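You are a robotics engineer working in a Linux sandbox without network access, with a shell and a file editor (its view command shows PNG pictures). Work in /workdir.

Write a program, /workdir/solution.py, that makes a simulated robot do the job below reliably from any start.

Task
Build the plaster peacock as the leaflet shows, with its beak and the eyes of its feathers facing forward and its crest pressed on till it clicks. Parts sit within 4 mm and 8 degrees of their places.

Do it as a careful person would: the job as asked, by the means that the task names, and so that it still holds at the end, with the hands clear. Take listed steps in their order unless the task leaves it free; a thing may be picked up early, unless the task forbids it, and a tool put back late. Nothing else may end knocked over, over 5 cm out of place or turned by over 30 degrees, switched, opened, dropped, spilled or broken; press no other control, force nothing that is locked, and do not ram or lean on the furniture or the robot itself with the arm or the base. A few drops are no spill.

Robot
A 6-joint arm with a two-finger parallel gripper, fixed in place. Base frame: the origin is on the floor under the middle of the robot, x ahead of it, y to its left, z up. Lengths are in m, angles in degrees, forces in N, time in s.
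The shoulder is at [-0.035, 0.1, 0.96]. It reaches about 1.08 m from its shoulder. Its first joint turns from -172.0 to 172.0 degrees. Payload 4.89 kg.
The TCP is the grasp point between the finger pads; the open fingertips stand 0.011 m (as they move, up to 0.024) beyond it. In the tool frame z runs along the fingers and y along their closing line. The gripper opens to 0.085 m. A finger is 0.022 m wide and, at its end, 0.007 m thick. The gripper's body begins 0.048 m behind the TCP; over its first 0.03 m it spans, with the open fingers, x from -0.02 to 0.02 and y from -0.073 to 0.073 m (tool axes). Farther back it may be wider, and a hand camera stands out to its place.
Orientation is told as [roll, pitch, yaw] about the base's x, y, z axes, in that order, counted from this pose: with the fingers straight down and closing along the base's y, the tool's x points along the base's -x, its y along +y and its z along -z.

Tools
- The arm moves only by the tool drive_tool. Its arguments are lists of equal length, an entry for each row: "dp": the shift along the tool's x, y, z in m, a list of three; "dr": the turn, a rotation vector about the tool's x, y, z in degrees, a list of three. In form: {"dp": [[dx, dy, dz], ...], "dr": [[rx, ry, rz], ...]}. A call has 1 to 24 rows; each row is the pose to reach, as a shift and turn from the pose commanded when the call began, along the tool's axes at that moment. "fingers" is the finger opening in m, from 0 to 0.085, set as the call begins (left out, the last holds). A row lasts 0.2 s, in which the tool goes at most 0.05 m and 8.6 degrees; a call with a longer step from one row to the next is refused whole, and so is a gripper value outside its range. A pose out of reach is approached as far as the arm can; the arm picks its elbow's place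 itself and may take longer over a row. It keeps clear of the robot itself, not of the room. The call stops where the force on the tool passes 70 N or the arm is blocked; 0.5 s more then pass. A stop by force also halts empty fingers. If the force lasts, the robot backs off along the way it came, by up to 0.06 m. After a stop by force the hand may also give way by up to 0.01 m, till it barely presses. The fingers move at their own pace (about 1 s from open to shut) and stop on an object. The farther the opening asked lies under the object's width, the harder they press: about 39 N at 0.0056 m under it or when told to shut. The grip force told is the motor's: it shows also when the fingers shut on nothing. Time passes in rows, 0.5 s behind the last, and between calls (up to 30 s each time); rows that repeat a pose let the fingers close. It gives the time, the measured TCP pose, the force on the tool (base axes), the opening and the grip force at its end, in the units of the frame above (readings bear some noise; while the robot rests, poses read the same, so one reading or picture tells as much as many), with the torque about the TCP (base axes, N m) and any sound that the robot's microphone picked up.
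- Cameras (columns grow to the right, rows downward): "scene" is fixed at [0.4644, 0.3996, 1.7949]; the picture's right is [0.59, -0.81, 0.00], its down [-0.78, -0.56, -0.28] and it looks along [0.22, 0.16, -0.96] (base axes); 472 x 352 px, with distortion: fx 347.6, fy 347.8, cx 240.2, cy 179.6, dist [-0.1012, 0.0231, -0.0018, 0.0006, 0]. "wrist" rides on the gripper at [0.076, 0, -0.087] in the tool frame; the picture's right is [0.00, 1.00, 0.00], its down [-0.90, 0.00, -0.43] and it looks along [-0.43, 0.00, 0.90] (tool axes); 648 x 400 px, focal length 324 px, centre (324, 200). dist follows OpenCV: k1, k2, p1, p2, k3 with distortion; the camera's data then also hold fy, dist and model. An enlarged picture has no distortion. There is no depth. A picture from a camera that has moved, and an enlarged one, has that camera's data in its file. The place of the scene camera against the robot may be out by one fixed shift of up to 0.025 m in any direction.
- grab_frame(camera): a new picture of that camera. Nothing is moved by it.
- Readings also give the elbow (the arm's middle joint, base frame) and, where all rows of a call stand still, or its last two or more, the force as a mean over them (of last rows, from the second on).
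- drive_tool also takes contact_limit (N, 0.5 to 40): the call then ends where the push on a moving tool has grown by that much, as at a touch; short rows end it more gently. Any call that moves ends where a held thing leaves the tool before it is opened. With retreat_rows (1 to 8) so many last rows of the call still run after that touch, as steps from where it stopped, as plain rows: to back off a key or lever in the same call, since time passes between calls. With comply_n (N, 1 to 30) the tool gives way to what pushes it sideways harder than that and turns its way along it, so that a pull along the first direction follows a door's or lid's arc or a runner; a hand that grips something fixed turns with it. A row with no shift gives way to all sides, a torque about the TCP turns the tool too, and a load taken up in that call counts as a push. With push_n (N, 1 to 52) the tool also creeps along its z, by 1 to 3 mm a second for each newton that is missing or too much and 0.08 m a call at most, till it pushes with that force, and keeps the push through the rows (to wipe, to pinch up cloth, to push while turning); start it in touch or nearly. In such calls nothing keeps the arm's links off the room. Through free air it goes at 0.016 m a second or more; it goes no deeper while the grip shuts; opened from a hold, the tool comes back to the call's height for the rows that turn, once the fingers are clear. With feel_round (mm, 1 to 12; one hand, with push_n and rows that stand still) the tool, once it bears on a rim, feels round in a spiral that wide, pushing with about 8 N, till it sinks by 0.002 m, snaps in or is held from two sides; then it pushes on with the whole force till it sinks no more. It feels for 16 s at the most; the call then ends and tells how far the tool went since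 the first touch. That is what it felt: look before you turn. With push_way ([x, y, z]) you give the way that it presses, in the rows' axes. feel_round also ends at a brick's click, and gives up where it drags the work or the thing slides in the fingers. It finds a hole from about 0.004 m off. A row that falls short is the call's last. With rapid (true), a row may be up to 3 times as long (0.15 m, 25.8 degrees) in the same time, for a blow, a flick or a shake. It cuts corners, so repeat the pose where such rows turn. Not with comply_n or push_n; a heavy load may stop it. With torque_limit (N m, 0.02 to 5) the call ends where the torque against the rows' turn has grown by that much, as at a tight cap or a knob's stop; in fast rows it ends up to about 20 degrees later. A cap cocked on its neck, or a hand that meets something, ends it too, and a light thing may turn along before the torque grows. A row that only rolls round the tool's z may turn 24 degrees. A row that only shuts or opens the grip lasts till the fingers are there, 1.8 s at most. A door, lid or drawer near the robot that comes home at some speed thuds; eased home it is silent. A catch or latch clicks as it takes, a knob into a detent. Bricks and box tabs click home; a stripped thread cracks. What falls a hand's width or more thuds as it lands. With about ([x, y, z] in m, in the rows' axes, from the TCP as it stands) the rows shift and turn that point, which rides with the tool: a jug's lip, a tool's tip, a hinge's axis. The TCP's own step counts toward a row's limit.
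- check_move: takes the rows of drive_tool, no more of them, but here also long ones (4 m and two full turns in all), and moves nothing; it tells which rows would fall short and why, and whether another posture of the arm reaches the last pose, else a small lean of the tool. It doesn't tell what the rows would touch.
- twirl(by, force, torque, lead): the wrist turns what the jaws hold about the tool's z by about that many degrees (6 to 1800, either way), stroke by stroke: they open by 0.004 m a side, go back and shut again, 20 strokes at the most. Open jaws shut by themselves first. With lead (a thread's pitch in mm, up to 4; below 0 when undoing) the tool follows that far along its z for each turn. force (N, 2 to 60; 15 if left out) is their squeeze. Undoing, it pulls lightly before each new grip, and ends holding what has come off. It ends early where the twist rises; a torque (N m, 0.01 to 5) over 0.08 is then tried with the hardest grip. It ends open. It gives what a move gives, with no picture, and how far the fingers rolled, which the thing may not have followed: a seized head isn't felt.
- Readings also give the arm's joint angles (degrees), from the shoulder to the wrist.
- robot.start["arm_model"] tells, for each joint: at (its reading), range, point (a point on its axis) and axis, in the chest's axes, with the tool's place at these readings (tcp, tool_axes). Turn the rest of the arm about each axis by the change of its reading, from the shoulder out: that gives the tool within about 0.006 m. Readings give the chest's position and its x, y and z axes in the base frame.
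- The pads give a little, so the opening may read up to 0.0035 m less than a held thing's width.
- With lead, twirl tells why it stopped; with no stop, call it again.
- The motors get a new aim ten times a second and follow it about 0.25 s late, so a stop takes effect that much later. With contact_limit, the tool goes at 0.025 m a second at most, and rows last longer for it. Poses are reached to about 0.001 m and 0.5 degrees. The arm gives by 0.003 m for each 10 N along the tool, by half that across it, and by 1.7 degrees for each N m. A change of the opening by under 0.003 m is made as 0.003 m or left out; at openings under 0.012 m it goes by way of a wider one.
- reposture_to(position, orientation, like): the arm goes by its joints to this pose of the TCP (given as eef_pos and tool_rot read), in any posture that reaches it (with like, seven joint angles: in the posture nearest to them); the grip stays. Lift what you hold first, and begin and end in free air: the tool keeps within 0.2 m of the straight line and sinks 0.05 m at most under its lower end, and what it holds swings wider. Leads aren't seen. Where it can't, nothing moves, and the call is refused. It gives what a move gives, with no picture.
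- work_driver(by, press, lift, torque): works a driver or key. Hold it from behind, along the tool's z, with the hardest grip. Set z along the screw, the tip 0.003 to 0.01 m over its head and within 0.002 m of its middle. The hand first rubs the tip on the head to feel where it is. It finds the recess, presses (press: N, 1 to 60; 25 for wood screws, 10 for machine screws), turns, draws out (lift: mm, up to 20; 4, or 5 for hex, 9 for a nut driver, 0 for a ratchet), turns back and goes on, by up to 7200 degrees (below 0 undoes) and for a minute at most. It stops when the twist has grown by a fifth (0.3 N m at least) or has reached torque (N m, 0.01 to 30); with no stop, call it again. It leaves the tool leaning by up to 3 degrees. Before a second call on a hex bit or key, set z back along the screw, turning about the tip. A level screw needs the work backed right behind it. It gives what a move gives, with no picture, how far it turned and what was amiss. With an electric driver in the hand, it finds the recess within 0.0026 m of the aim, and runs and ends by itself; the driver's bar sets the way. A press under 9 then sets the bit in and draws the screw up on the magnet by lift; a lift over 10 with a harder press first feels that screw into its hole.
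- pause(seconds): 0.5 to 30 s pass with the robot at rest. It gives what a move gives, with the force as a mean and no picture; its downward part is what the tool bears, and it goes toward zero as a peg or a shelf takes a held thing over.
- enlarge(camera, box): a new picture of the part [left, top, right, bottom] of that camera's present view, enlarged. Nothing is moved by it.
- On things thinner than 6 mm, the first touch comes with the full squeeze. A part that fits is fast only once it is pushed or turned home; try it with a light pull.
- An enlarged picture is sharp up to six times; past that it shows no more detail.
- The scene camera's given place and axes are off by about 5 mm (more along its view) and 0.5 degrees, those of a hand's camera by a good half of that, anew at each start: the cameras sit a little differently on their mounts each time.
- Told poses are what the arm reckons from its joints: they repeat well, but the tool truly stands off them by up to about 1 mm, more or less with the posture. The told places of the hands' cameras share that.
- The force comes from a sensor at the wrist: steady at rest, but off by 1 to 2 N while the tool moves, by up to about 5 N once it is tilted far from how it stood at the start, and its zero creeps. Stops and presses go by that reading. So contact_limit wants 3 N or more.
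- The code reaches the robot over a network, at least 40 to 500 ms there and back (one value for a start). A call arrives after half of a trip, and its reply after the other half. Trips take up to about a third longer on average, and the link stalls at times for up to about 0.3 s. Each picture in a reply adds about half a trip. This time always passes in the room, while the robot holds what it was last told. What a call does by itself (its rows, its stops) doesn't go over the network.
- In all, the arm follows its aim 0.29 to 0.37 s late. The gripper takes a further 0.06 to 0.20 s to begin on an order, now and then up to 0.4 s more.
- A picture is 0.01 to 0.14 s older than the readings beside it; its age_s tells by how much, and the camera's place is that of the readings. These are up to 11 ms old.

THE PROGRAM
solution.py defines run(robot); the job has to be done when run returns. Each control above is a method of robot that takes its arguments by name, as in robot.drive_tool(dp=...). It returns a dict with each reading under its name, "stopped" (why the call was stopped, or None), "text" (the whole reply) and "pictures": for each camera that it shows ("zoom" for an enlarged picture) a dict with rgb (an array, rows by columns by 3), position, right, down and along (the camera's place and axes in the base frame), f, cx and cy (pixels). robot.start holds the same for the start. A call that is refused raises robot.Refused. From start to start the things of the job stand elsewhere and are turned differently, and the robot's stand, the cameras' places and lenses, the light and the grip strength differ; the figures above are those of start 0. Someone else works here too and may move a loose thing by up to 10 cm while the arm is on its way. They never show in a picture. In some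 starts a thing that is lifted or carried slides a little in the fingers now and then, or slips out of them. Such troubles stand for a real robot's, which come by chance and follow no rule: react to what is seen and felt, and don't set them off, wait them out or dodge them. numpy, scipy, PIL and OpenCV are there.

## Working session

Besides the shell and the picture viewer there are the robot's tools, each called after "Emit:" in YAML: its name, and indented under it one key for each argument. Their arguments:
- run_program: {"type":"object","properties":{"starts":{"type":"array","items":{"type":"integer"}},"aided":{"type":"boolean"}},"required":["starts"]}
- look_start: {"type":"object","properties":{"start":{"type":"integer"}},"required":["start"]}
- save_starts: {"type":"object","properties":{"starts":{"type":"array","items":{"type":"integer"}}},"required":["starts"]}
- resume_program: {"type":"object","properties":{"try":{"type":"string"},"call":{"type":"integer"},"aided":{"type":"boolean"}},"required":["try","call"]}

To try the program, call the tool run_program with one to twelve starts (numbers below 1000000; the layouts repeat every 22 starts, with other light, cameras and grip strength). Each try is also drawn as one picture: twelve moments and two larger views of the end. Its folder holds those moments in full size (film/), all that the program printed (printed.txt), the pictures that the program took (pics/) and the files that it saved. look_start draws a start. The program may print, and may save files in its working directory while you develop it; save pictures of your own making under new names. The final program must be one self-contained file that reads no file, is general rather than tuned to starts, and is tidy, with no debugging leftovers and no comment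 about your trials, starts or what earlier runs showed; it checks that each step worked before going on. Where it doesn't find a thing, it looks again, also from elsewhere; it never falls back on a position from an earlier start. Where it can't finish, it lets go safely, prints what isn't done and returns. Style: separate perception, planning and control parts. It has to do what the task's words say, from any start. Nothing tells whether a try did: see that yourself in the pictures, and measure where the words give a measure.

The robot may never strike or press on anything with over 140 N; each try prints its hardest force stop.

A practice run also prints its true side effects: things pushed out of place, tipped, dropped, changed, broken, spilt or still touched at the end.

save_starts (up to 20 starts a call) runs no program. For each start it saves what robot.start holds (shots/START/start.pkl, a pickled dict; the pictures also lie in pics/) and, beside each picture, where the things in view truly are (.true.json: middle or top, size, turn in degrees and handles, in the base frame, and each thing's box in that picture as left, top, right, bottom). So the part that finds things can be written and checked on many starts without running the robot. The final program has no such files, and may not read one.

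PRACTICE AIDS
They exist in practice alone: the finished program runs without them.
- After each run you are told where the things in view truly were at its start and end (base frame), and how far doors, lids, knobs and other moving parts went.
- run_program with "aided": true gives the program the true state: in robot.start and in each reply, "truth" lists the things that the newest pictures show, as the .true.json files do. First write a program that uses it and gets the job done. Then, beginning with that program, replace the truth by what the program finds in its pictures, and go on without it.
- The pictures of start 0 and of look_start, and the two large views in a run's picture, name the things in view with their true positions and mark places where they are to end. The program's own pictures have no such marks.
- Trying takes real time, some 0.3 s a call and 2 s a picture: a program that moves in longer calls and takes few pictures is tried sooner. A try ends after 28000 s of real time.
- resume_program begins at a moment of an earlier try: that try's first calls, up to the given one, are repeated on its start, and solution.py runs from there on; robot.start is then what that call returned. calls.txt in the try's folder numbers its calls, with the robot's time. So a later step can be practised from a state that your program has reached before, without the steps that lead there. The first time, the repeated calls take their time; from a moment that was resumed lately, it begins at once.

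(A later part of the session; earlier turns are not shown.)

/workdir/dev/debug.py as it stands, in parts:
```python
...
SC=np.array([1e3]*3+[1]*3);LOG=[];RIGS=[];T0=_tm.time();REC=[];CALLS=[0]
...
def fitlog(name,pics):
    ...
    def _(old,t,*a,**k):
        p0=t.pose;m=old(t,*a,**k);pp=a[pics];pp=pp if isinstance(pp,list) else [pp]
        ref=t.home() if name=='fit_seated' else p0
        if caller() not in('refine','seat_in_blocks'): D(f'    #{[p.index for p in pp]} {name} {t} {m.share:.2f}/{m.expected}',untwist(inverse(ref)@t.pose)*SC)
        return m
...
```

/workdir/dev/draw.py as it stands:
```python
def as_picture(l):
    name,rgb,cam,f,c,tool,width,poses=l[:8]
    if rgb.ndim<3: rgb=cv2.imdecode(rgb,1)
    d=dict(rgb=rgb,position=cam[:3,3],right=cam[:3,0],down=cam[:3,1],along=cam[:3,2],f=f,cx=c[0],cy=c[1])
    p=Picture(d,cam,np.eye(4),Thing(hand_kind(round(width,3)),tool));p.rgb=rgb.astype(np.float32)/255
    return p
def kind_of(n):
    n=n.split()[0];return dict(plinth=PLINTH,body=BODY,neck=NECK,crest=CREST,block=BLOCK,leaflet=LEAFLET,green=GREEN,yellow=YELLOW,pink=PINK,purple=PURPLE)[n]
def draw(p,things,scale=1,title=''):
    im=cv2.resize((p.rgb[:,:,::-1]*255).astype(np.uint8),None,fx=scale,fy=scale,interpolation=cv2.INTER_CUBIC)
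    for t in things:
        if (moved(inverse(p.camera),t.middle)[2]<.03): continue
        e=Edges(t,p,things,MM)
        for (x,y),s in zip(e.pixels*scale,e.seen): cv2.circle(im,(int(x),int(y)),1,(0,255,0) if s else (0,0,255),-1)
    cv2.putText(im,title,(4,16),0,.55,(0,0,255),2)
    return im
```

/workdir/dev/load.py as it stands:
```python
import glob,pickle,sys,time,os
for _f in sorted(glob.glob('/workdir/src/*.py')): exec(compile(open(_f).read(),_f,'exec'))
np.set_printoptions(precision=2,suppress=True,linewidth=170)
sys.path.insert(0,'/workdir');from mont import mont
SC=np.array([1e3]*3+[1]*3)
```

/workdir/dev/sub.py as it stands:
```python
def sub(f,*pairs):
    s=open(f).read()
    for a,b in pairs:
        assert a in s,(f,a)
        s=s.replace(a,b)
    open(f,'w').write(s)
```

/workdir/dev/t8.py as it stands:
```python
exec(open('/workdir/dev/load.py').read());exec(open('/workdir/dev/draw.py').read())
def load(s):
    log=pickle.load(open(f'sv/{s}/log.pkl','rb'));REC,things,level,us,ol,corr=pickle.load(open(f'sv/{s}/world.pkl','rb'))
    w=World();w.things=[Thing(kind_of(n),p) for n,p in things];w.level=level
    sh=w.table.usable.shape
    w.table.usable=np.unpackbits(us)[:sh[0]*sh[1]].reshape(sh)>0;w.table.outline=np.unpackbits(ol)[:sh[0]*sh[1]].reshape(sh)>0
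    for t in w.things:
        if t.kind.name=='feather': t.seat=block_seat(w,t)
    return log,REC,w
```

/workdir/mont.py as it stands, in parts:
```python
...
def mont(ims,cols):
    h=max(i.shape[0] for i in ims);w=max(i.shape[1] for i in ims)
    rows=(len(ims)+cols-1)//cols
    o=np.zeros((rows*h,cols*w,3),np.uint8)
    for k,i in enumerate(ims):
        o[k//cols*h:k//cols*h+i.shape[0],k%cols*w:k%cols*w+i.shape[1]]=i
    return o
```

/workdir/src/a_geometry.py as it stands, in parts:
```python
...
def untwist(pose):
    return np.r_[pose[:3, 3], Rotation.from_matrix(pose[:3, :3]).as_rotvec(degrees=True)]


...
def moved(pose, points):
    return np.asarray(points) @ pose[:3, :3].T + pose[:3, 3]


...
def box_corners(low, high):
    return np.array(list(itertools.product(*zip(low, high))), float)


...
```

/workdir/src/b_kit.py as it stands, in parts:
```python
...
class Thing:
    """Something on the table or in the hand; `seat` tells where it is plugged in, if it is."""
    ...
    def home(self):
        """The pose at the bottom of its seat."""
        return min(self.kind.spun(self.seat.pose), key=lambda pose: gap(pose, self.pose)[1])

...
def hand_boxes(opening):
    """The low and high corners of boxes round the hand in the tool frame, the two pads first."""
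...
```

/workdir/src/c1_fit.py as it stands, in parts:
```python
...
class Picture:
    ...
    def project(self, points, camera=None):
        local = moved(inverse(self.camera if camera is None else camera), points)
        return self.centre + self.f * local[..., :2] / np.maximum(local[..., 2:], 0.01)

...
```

Emit:
run_program:
  starts: [3,0]

```text
start 3: the program ran to its end; ended at 235 s after 142 calls; force stops 0; side effects: pk feather6 is still touched; picture: runs/018_start3/film.png
truly, at the start (base frame, m): peacock plinth middle [0.46, 0.601, 0.788], turned -45.0 degrees; peacock body middle [0.435, 0.433, 0.761], turned -113.0 degrees; peacock neck middle [0.572, 0.376, 0.784], turned -83.0 degrees; green tail feather middle [0.353, 0.842, 0.81], turned -20.0 degrees; yellow tail feather middle [0.751, 0.474, 0.81], turned -37.0 degrees; pink tail feather middle [0.24, 0.884, 0.81], turned -20.0 degrees; purple tail feather middle [0.799, 0.438, 0.81], turned -37.0 degrees; pink tail feather middle [0.703, 0.51, 0.81], turned -37.0 degrees; yellow tail feather middle [0.409, 0.822, 0.81], turned -20.0 degrees; green tail feather middle [0.297, 0.863, 0.81], turned -20.0 degrees; peacock crest middle [0.54, 0.427, 0.749], turned -114.0 degrees
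truly, at the end (base frame, m): peacock plinth middle [0.46, 0.601, 0.788], turned -45.0 degrees; peacock body middle [0.435, 0.433, 0.761], turned -113.0 degrees; peacock neck middle [0.572, 0.376, 0.784], turned -83.0 degrees; green tail feather middle [0.55, 0.57, 0.821], turned -45.0 degrees; yellow tail feather middle [0.751, 0.474, 0.81], turned -37.0 degrees; pink tail feather middle [0.24, 0.884, 0.81], turned -20.0 degrees; purple tail feather middle [0.799, 0.438, 0.81], turned -37.0 degrees; pink tail feather middle [0.703, 0.51, 0.81], turned -37.0 degrees; yellow tail feather middle [0.409, 0.822, 0.81], turned -20.0 degrees; green tail feather middle [0.509, 0.275, 1.16], turned 50.0 degrees; peacock crest middle [0.54, 0.427, 0.749], turned -114.0 degrees
Trouble: there is no way to put the green feather down.
Trouble: there is no way to put the green feather down.
Trouble: there is no way to put the green feather down.
Trouble: there is no way to put the green feather down.
Trouble: there is no way to put the green feather down.
Not done: green feather, yellow feather, pink feather, purple feather, body, neck, crest.

start 0: the program ran to its end; ended at 200 s after 122 calls; force stops 0; side effects: pk feather0 is still touched; picture: runs/018_start0/film.png
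truly, at the start (base frame, m): peacock plinth middle [0.581, 0.662, 0.788], turned -147.0 degrees; peacock body middle [0.485, 0.512, 0.761], turned -152.0 degrees; peacock neck middle [0.914, 0.384, 0.784], turned -160.0 degrees; green tail feather middle [0.363, 0.737, 0.81], turned -51.0 degrees; yellow tail feather middle [0.701, 0.405, 0.81], turned -47.0 degrees; pink tail feather middle [0.287, 0.83, 0.81], turned -51.0 degrees; purple tail feather middle [0.742, 0.361, 0.81], turned -47.0 degrees; pink tail feather middle [0.66, 0.449, 0.81], turned -47.0 degrees; yellow tail feather middle [0.401, 0.691, 0.81], turned -51.0 degrees; green tail feather middle [0.325, 0.784, 0.81], turned -51.0 degrees; peacock crest middle [0.749, 0.622, 0.749], turned 162.0 degrees; drying block middle [0.344, 0.761, 0.755], turned -51.0 degrees; drying block middle [0.681, 0.427, 0.755], turned -47.0 degrees
truly, at the end (base frame, m): peacock plinth middle [0.551, 0.632, 0.788], turned -38.0 degrees; peacock body middle [0.485, 0.512, 0.761], turned -152.0 degrees; peacock neck middle [0.914, 0.384, 0.784], turned -160.0 degrees; green tail feather middle [0.535, 0.24, 1.174], turned -135.0 degrees; yellow tail feather middle [0.701, 0.405, 0.81], turned -47.0 degrees; pink tail feather middle [0.287, 0.83, 0.81], turned -51.0 degrees; purple tail feather middle [0.742, 0.361, 0.81], turned -47.0 degrees; pink tail feather middle [0.66, 0.449, 0.81], turned -47.0 degrees; yellow tail feather middle [0.401, 0.691, 0.81], turned -51.0 degrees; green tail feather middle [0.325, 0.784, 0.81], turned -51.0 degrees; peacock crest middle [0.749, 0.622, 0.749], turned 162.0 degrees
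Trouble: there is no way to put the green feather down.
Trouble: there is no way to put the green feather down.
Trouble: there is no way to put the green feather down.
Trouble: there is no way to put the green feather down.
Trouble: there is no way to put the green feather down.
Not done: green feather, yellow feather, pink feather, purple feather, body, neck, crest.
```

```bash
cd /workdir; head -48 runs/018_start3/debug.txt | cut -c1-170; echo; head -24 runs/018_start0/debug.txt | cut -c1-170
```

```text
   0 c0 STOCK
  16 c6     #[0, 1, 2] on_table leaflet 0.63/387 [ 5.9 -1.8  0.4 -0.1  0.   0.8]
  80 c35   missing [] blocks 2 corr [-2.4 -3.4 -4.5 -0.2  0.2  0.3]
  91 c35 TAKE green feather 2 [354.4 843.1 810. ]
 109 c39     #[22] on_table block 0.98/98 [-0.1 -1.  -0.   0.   0.  -0.1]
 110 c40     #[23] fit_seated green feather 0.88/80 [-0.1 -0.1 -0.1  0.1  0.6 -0.1]
 117 c44   close_on green feather cost 0.03 tool [   0.    -0.3   94.    15.7    0.  -179.3] w 8.1/8.7 sq 21
 124 c46     #[24] fit_held green feather 0.85/99 [ 0.  -0.1  1.   0.1 -0.4 -0.6]
 124 c46 PUT green feather 2
 140 c51     #[26] fit_held green feather 0.88/98 [ 2.2 -0.  -3.   0.  -2.9  0.1]
 140 c51     #[25] on_table plinth 0.92/196 [-1.1  0.6  0.1 -0.   0.1  0.1]
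 143 c52     nose 4 False off [ 0.9  0.2 31.4  0.4 -0.1  0.3] F [ 1.8 -2.2  2.7] sq 20
 145 c53     #[27] fit_held green feather 0.90/98 [ 0.   0.  -0.3 -0.   0.1  0.1]
 145 c53     #[27] on_table plinth 1.00/93 [ 0.4  0.2 -0.  -0.1 -0.  -0.2]
 147 c54     nose 4 False off [-0.4  0.1 26.8 -0.1 -0.1  0. ] F [ 1.4 -2.2  2.6] sq 20
 158 c56     nose 5 True off [-0.2 -0.   0.8 -0.2  0.1 -0. ] F [ 2.6 -2.4  3.6] sq 20
 162 c57     nose push_home 8 touched; short by [ 0.1 -0.  -3.6 -0.2 -0.2  0.2] F [ 1.6 -4.9  0.1]
 168 c60     #[28] fit_seated green feather 0.93/72 [-0.2 -0.   0.1 -0.3  3.2 -0.1]
 168 c60 TAKE green feather 1 [297.4 863.  810.3]
 178 c65     #[29] on_table block 1.00/94 [-0.5 -0.3 -0.  -0.   0.  -0.3]
 180 c66     #[31] fit_seated green feather 1.00/76 [-0.4  0.3  2.   0.2  0.2  0.4]
 187 c70   close_on green feather cost 0.12 tool [  0.   -0.3  94.   31.3  -0.  177.3] w 8.1/8.7 sq 20
 193 c72     #[32] fit_held green feather 0.85/67 [ 5.1 -0.6 -1.3 -0.2 -3.4 -0.1]
 193 c72 PUT green feather 1
 194 c72 TROUBLE there is no way to put the green feather down
 194 c72 STOCK
 214 c77     #[33, 34] on_table plinth 0.85/342 [ 0.6 -0.6 -0.1 -0.  -0.   0.4]
 229 c81     #[35, 36] on_table plinth 0.95/297 [-0.4 -0.4 -0.1 -0.2  0.1 -0.2]
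 229 c81     #[35, 36] fit_seated green feather 1.00/410 [-0.5  0.2  0.9  0.1  3.1 -0.4]
 229 c81     #[35, 36] fit_seated green feather 1.00/208 [ 0.3 -0.4  0.9 -0.1 -3.  -0.9]
 242 c86   #40 recognise yellow feather 0.98 at [747.8 470.5 810.4] yaw -37 up 1.00
 244 c87   #41 recognise yellow feather 0.97 at [409.9 820.3 810.4] yaw -20 up 1.00
 248 c88   #42 recognise body 0.35 at [607.3 367.1 761.7] yaw 67 up 1.00
 253 c89   #43 recognise body 0.95 at [431.8 430.7 762.8] yaw -113 up 1.00
 256 c90   #44 recognise neck 0.89 at [569.2 373.8 784.5] yaw -84 up 1.00
 259 c91   #45 recognise crest 0.90 at [538.2 425.1 749.9] yaw 0 up 1.00
 266 c94   #47 recognise purple feather 0.89 at [795.6 434.2 810.3] yaw -38 up 1.00
 272 c96     #[37, 46, 48] on_table block 0.98/282 [0.2 0.6 0.3 0.  0.1 0.2]
 272 c96     #[37, 46, 48] on_table block 0.99/226 [ 0.1 -0.7  0.  -0.   0.1 -0.1]
 273 c96   missing [] blocks 2 corr [-2.4 -3.4 -4.5 -0.2  0.2  0.3]
 273 c96 PUT green feather 1
 274 c96 TROUBLE there is no way to put the green feather down
 274 c96 STOCK
 291 c100     #[49, 50] on_table plinth 0.82/337 [0.4 0.3 0.4 0.1 0.  0.2]
 305 c104     #[51, 52] on_table plinth 0.96/293 [-0.4  0.2 -0.1 -0.2  0.2 -0.1]
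 305 c104     #[51, 52] fit_seated green feather 1.00/412 [-0.5  0.1  1.   0.1  3.1 -0.6]
 305 c104     #[51, 52] fit_seated green feather 0.99/211 [ 0.5 -0.1  1.1 -0.  -3.1 -1. ]
 316 c107   #54 recognise pink feather 0.96 at [241.5 884.1 810.5] yaw -20 up 1.00

   0 c0 STOCK
  16 c6     #[0, 1, 2] on_table leaflet 0.56/370 [-0.8 -4.3  0.3 -0.1 -0.2  1.2]
  77 c34   missing [] blocks 2 corr [ 1.2 -1.3 -4.5 -0.1  0.2 -0. ]
  87 c34 SLIDE [ 580.9  662.3  740.    -0.    -0.  -146.6] [550.9 632.3 740.    0.    0.  -36.6]
 105 c40     #[21] on_table plinth 0.91/207 [-0.   0.3 -0.  -0.   0.1 -0. ]
 112 c44   close_on plinth cost 0.00 tool [ 0.  41.8 80.  -0.   0.   0. ] w 22.1/22.4 sq 19
 137 c53     #[24, 25] on_table plinth 0.83/368 [-0.8 -0.7  0.2 -0.1 -0.  -1.7]
 138 c53 TAKE green feather 2 [361.5 737.6 809.8]
 147 c57     #[26] on_table block 1.00/80 [ 1.6  0.9  0.  -0.  -0.  -0.5]
 148 c58     #[27] fit_seated green feather 0.99/69 [ 1.  -0.3  0.2  0.1 -0.7  0.4]
 155 c62   close_on green feather cost 0.12 tool [  0.   -0.3  94.   -0.  -20.   -0. ] w 7.9/8.7 sq 29
 161 c64     #[28] fit_held green feather 0.86/63 [-1.8 -1.   0.8 -0.5  1.2  0.1]
 161 c64 PUT green feather 2
 162 c64 TROUBLE there is no way to put the green feather down
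 162 c64 STOCK
 182 c69     #[29, 30] on_table plinth 0.82/319 [-0.1  0.1  0.3 -0.1  0.1  0.1]
 215 c81   #40 recognise purple feather 0.88 at [742.9 360.7 809.9] yaw -47 up 1.00
 217 c82   #41 recognise neck 0.88 at [915.5 383.7 784.1] yaw -161 up 1.00
 224 c84     #[31, 39, 42] on_table block 0.99/294 [ 0.4 -0.1  0.2  0.1 -0.1 -0.1]
 224 c84     #[31, 39, 42] on_table block 0.93/261 [-0.9 -0.6  0.1  0.   0.2  0.4]
 225 c84   missing [] blocks 2 corr [ 1.2 -1.3 -4.5 -0.1  0.2 -0. ]
 225 c84 PUT green feather 2
 226 c84 TROUBLE there is no way to put the green feather down
 226 c84 STOCK
```

```bash
cd /workdir; python - <<'E'
exec(open('dev/sub.py').read())
sub('dev/debug.py',('''        ref=t.home()''','''        for p in pp: LOG[p.index]=LOG[p.index][:7]+([(str(o),o.pose) for o in RIGS[0].world.things],)+LOG[p.index][8:]
        ref=t.home()'''))
E
cat > dev/show2.py <<'E'
exec(open('/workdir/dev/load.py').read());exec(open('/workdir/dev/draw.py').read())
ims=[]
for a in sys.argv[1:]:
    d,ii=a.split(':');log=pickle.load(open(glob.glob(f'runs/{d}*/log.pkl')[0] if '_' not in d else f'runs/{d}/log.pkl','rb'))
    for i in ii.split(','):
        raw=i.endswith('r');i=int(i.rstrip('r'))
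        ims.append(draw(as_picture(log[i]),[] if raw else [Thing(kind_of(n),p) for n,p in log[i][7]],1,f'{d} {i} {log[i][0]}'))
cv2.imwrite('m0.png',mont(ims,3 if len(ims)!=4 else 2))
E
python dev/show2.py 018_start3:24,26,27,28,32 018_start0:28
```

```text
(no output)
```

View /workdir/m0.png

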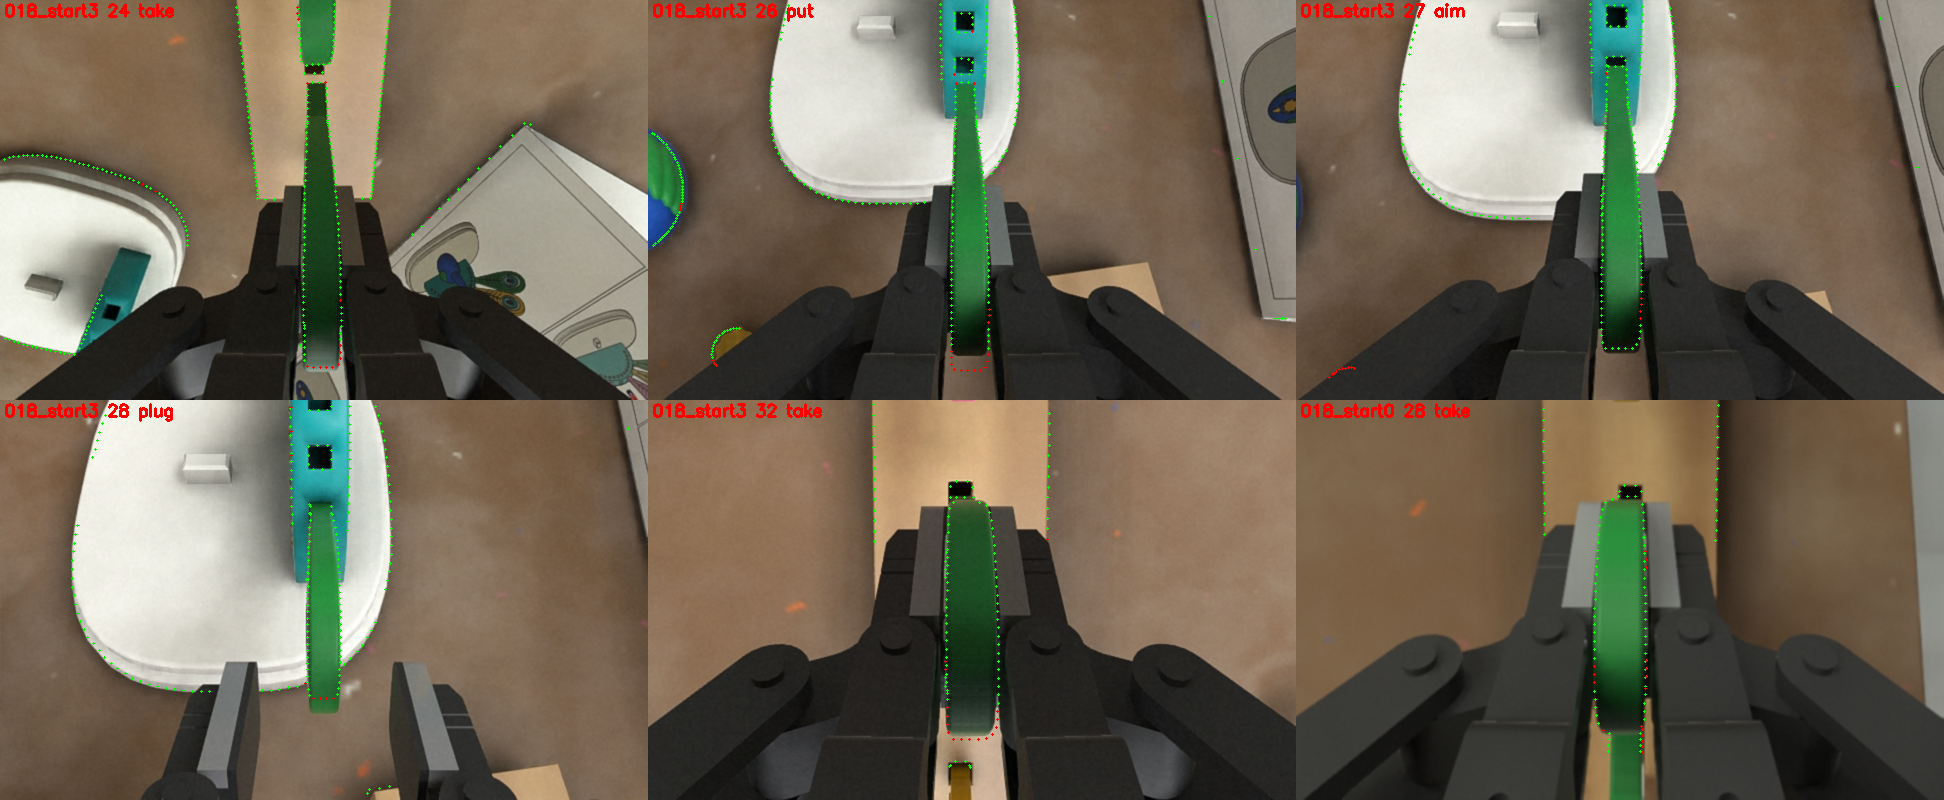

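```bash
cd /workdir; cat > dev/t16.py <<'E'
exec(open('/workdir/dev/t8.py').read())
C=[]
for s in range(22):
    REC,things,level,us,ol,corr=pickle.load(open(f'sv/{s}/world.pkl','rb'));C.append(np.r_[untwist(corr)*SC,level*1e3-740]);print(s,C[-1])
print(np.mean(C,0),np.std(C,0))
log,REC,w=load(3)
ims=[]
for s in (3,0,8,15,7,12):
    log,REC,w=load(s);p=as_picture(log[1]);im=draw(p,[],1,str(s))
    low,high=hand_boxes(.085)
    for b in (0,1):
        c=p.project(moved(p.hand[0].pose,box_corners(low[b],high[b])))
        for x,y in c: cv2.circle(im,(int(x),int(y)),2,(0,0,255),-1)
    ims.append(cv2.resize(im[230:,100:560],None,fx=2,fy=2,interpolation=cv2.INTER_CUBIC))
cv2.imwrite('m0.png',mont(ims,2))
E
python dev/t16.py
```

```text
0 [ 1.51 -1.6  -4.14 -0.2   0.13 -0.1   0.01]
1 [ 1.93 -0.5  -0.98 -0.03 -0.3   0.08  0.47]
2 [ 0.53 -1.41 -4.56  0.05 -0.05  0.01  1.18]
3 [-2.27 -4.   -4.68 -0.39  0.2   0.09  0.55]
4 [ 0.23 -2.13 -2.3   0.04 -0.28 -0.08 -0.07]
5 [-2.65  1.27 -0.92 -0.01  0.24  0.05  0.11]
6 [ 2.11 -1.78  2.91  0.09  0.2  -0.01  0.02]
7 [-1.87 -0.95 -5.39 -0.18  0.47 -0.01  0.59]
8 [-0.64  4.06 -9.02  0.02 -0.01 -0.1   0.97]
9 [-2.45  2.32 -1.88 -0.32  0.58  0.12  0.01]
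10 [ 2.35 -0.94 -4.21  0.13 -0.22  0.04  0.69]
11 [ 0.03  0.29 -2.08  0.01 -0.07  0.01  0.44]
12 [ 0.65 -1.76  0.3  -0.18  0.16 -0.05 -0.56]
13 [-0.62 -1.4  -1.94 -0.4   0.   -0.08 -0.11]
14 [-1.23  1.2   6.32  0.06  0.16 -0.44  0.41]
15 [-2.01 -2.5  -0.59 -0.11  0.08 -0.01  0.48]
16 [ 4.67 -3.26 -7.48  0.    0.04 -0.18  0.18]
17 [ 1.62 -1.31 -3.75  0.15 -0.07  0.07 -0.2 ]
18 [-1.49  0.02 -0.43  0.05  0.22 -0.09  0.47]
19 [ 3.23  2.09 -2.24 -0.15 -0.09  0.21 -1.19]
20 [ 0.29  0.47 -1.25 -0.32 -0.62 -0.09 -0.48]
21 [ 1.16  4.01 -2.37 -0.22  0.17  0.18  0.13]
[ 0.23 -0.35 -2.3  -0.09  0.04 -0.02  0.19] [1.93 2.1  3.17 0.16 0.26 0.13 0.51]
```

View /workdir/m0.png

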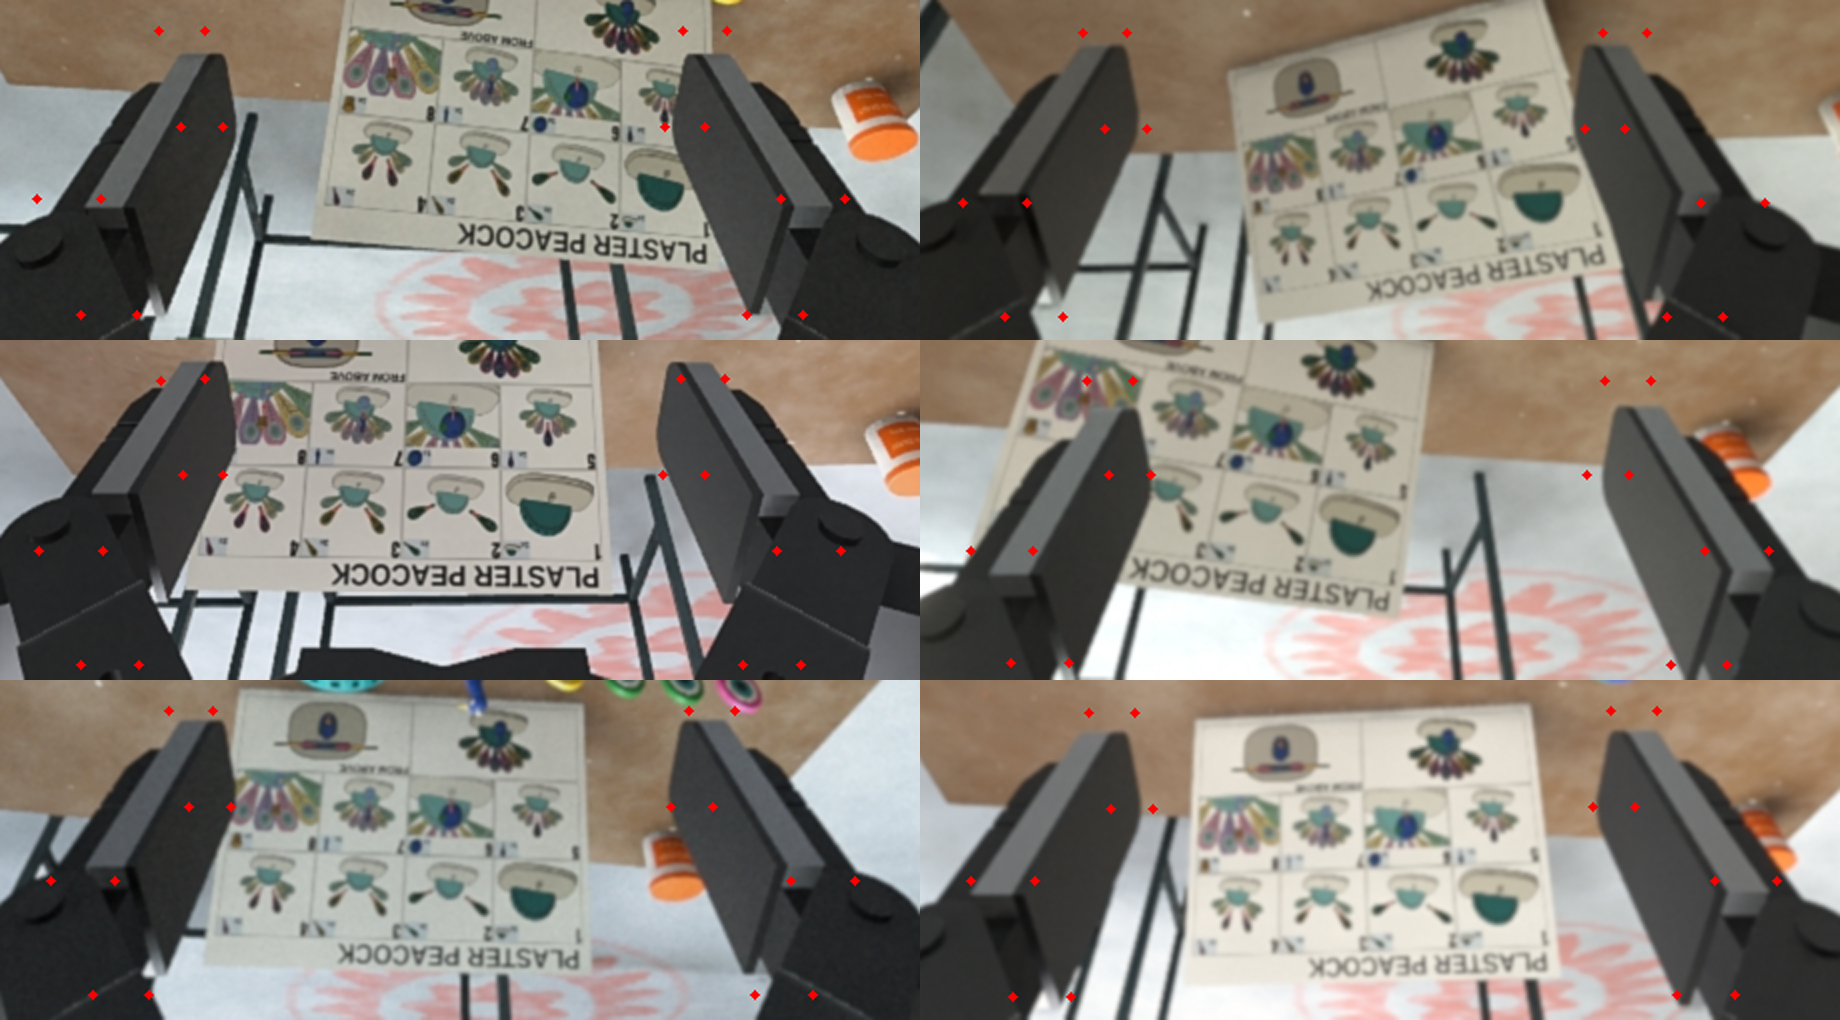

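```bash
cd /workdir; ls; wc -l src/* dev/*; ls runs | tail -5
```

```text
data
dev
m0.png
m1.png
mont.py
pics
runs
s_body.png
s_crest.png
s_feather.png
s_neck.png
s_plinth.png
shots
solution.py
src
start0
sv
   167 src/a_geometry.py
   234 src/b_kit.py
   225 src/c1_fit.py
    83 src/c2_world.py
   244 src/c3_find.py
   199 src/d1_motion.py
   365 src/d2_grips.py
    67 src/e_control.py
    47 src/f_rig.py
   165 src/g_scout.py
   167 src/h_hands.py
   121 src/i_job.py
     1 dev/D.pkl
     0 dev/cal3.pkl
    32 dev/colors.py
    72 dev/debug.py
    51 dev/dims.py
    16 dev/draw.py
    41 dev/dry.py
    27 dev/exp1.py
    47 dev/exp2.py
    14 dev/exp3.py
    48 dev/exp4.py
     7 dev/exp5.py
    56 dev/exp_common.py
    15 dev/k.py
    51 dev/lib0.py
     5 dev/load.py
    66 dev/meas1.py
    17 dev/meas2.py
    24 dev/meas3.py
    21 dev/meas4.py
     3 dev/mk.py
    58 dev/model.py
    38 dev/refine.py
     5 dev/show.py
     8 dev/show2.py
     8 dev/showlog.py
    27 dev/slab.py
     6 dev/sub.py
    11 dev/t1.py
    17 dev/t10.py
    11 dev/t11.py
    14 dev/t12.py
    20 dev/t13.py
    12 dev/t14.py
    13 dev/t15.py
    15 dev/t16.py
    10 dev/t2.py
    15 dev/t3.py
     6 dev/t4.py
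     6 dev/t5.py
    18 dev/t6.py
    27 dev/t7.py
     9 dev/t8.py
    14 dev/t9.py
    18 dev/truthworld.py
     8 dev/viz.py
  3092 total
017_start19
017_start20
017_start21
018_start0
018_start3
```

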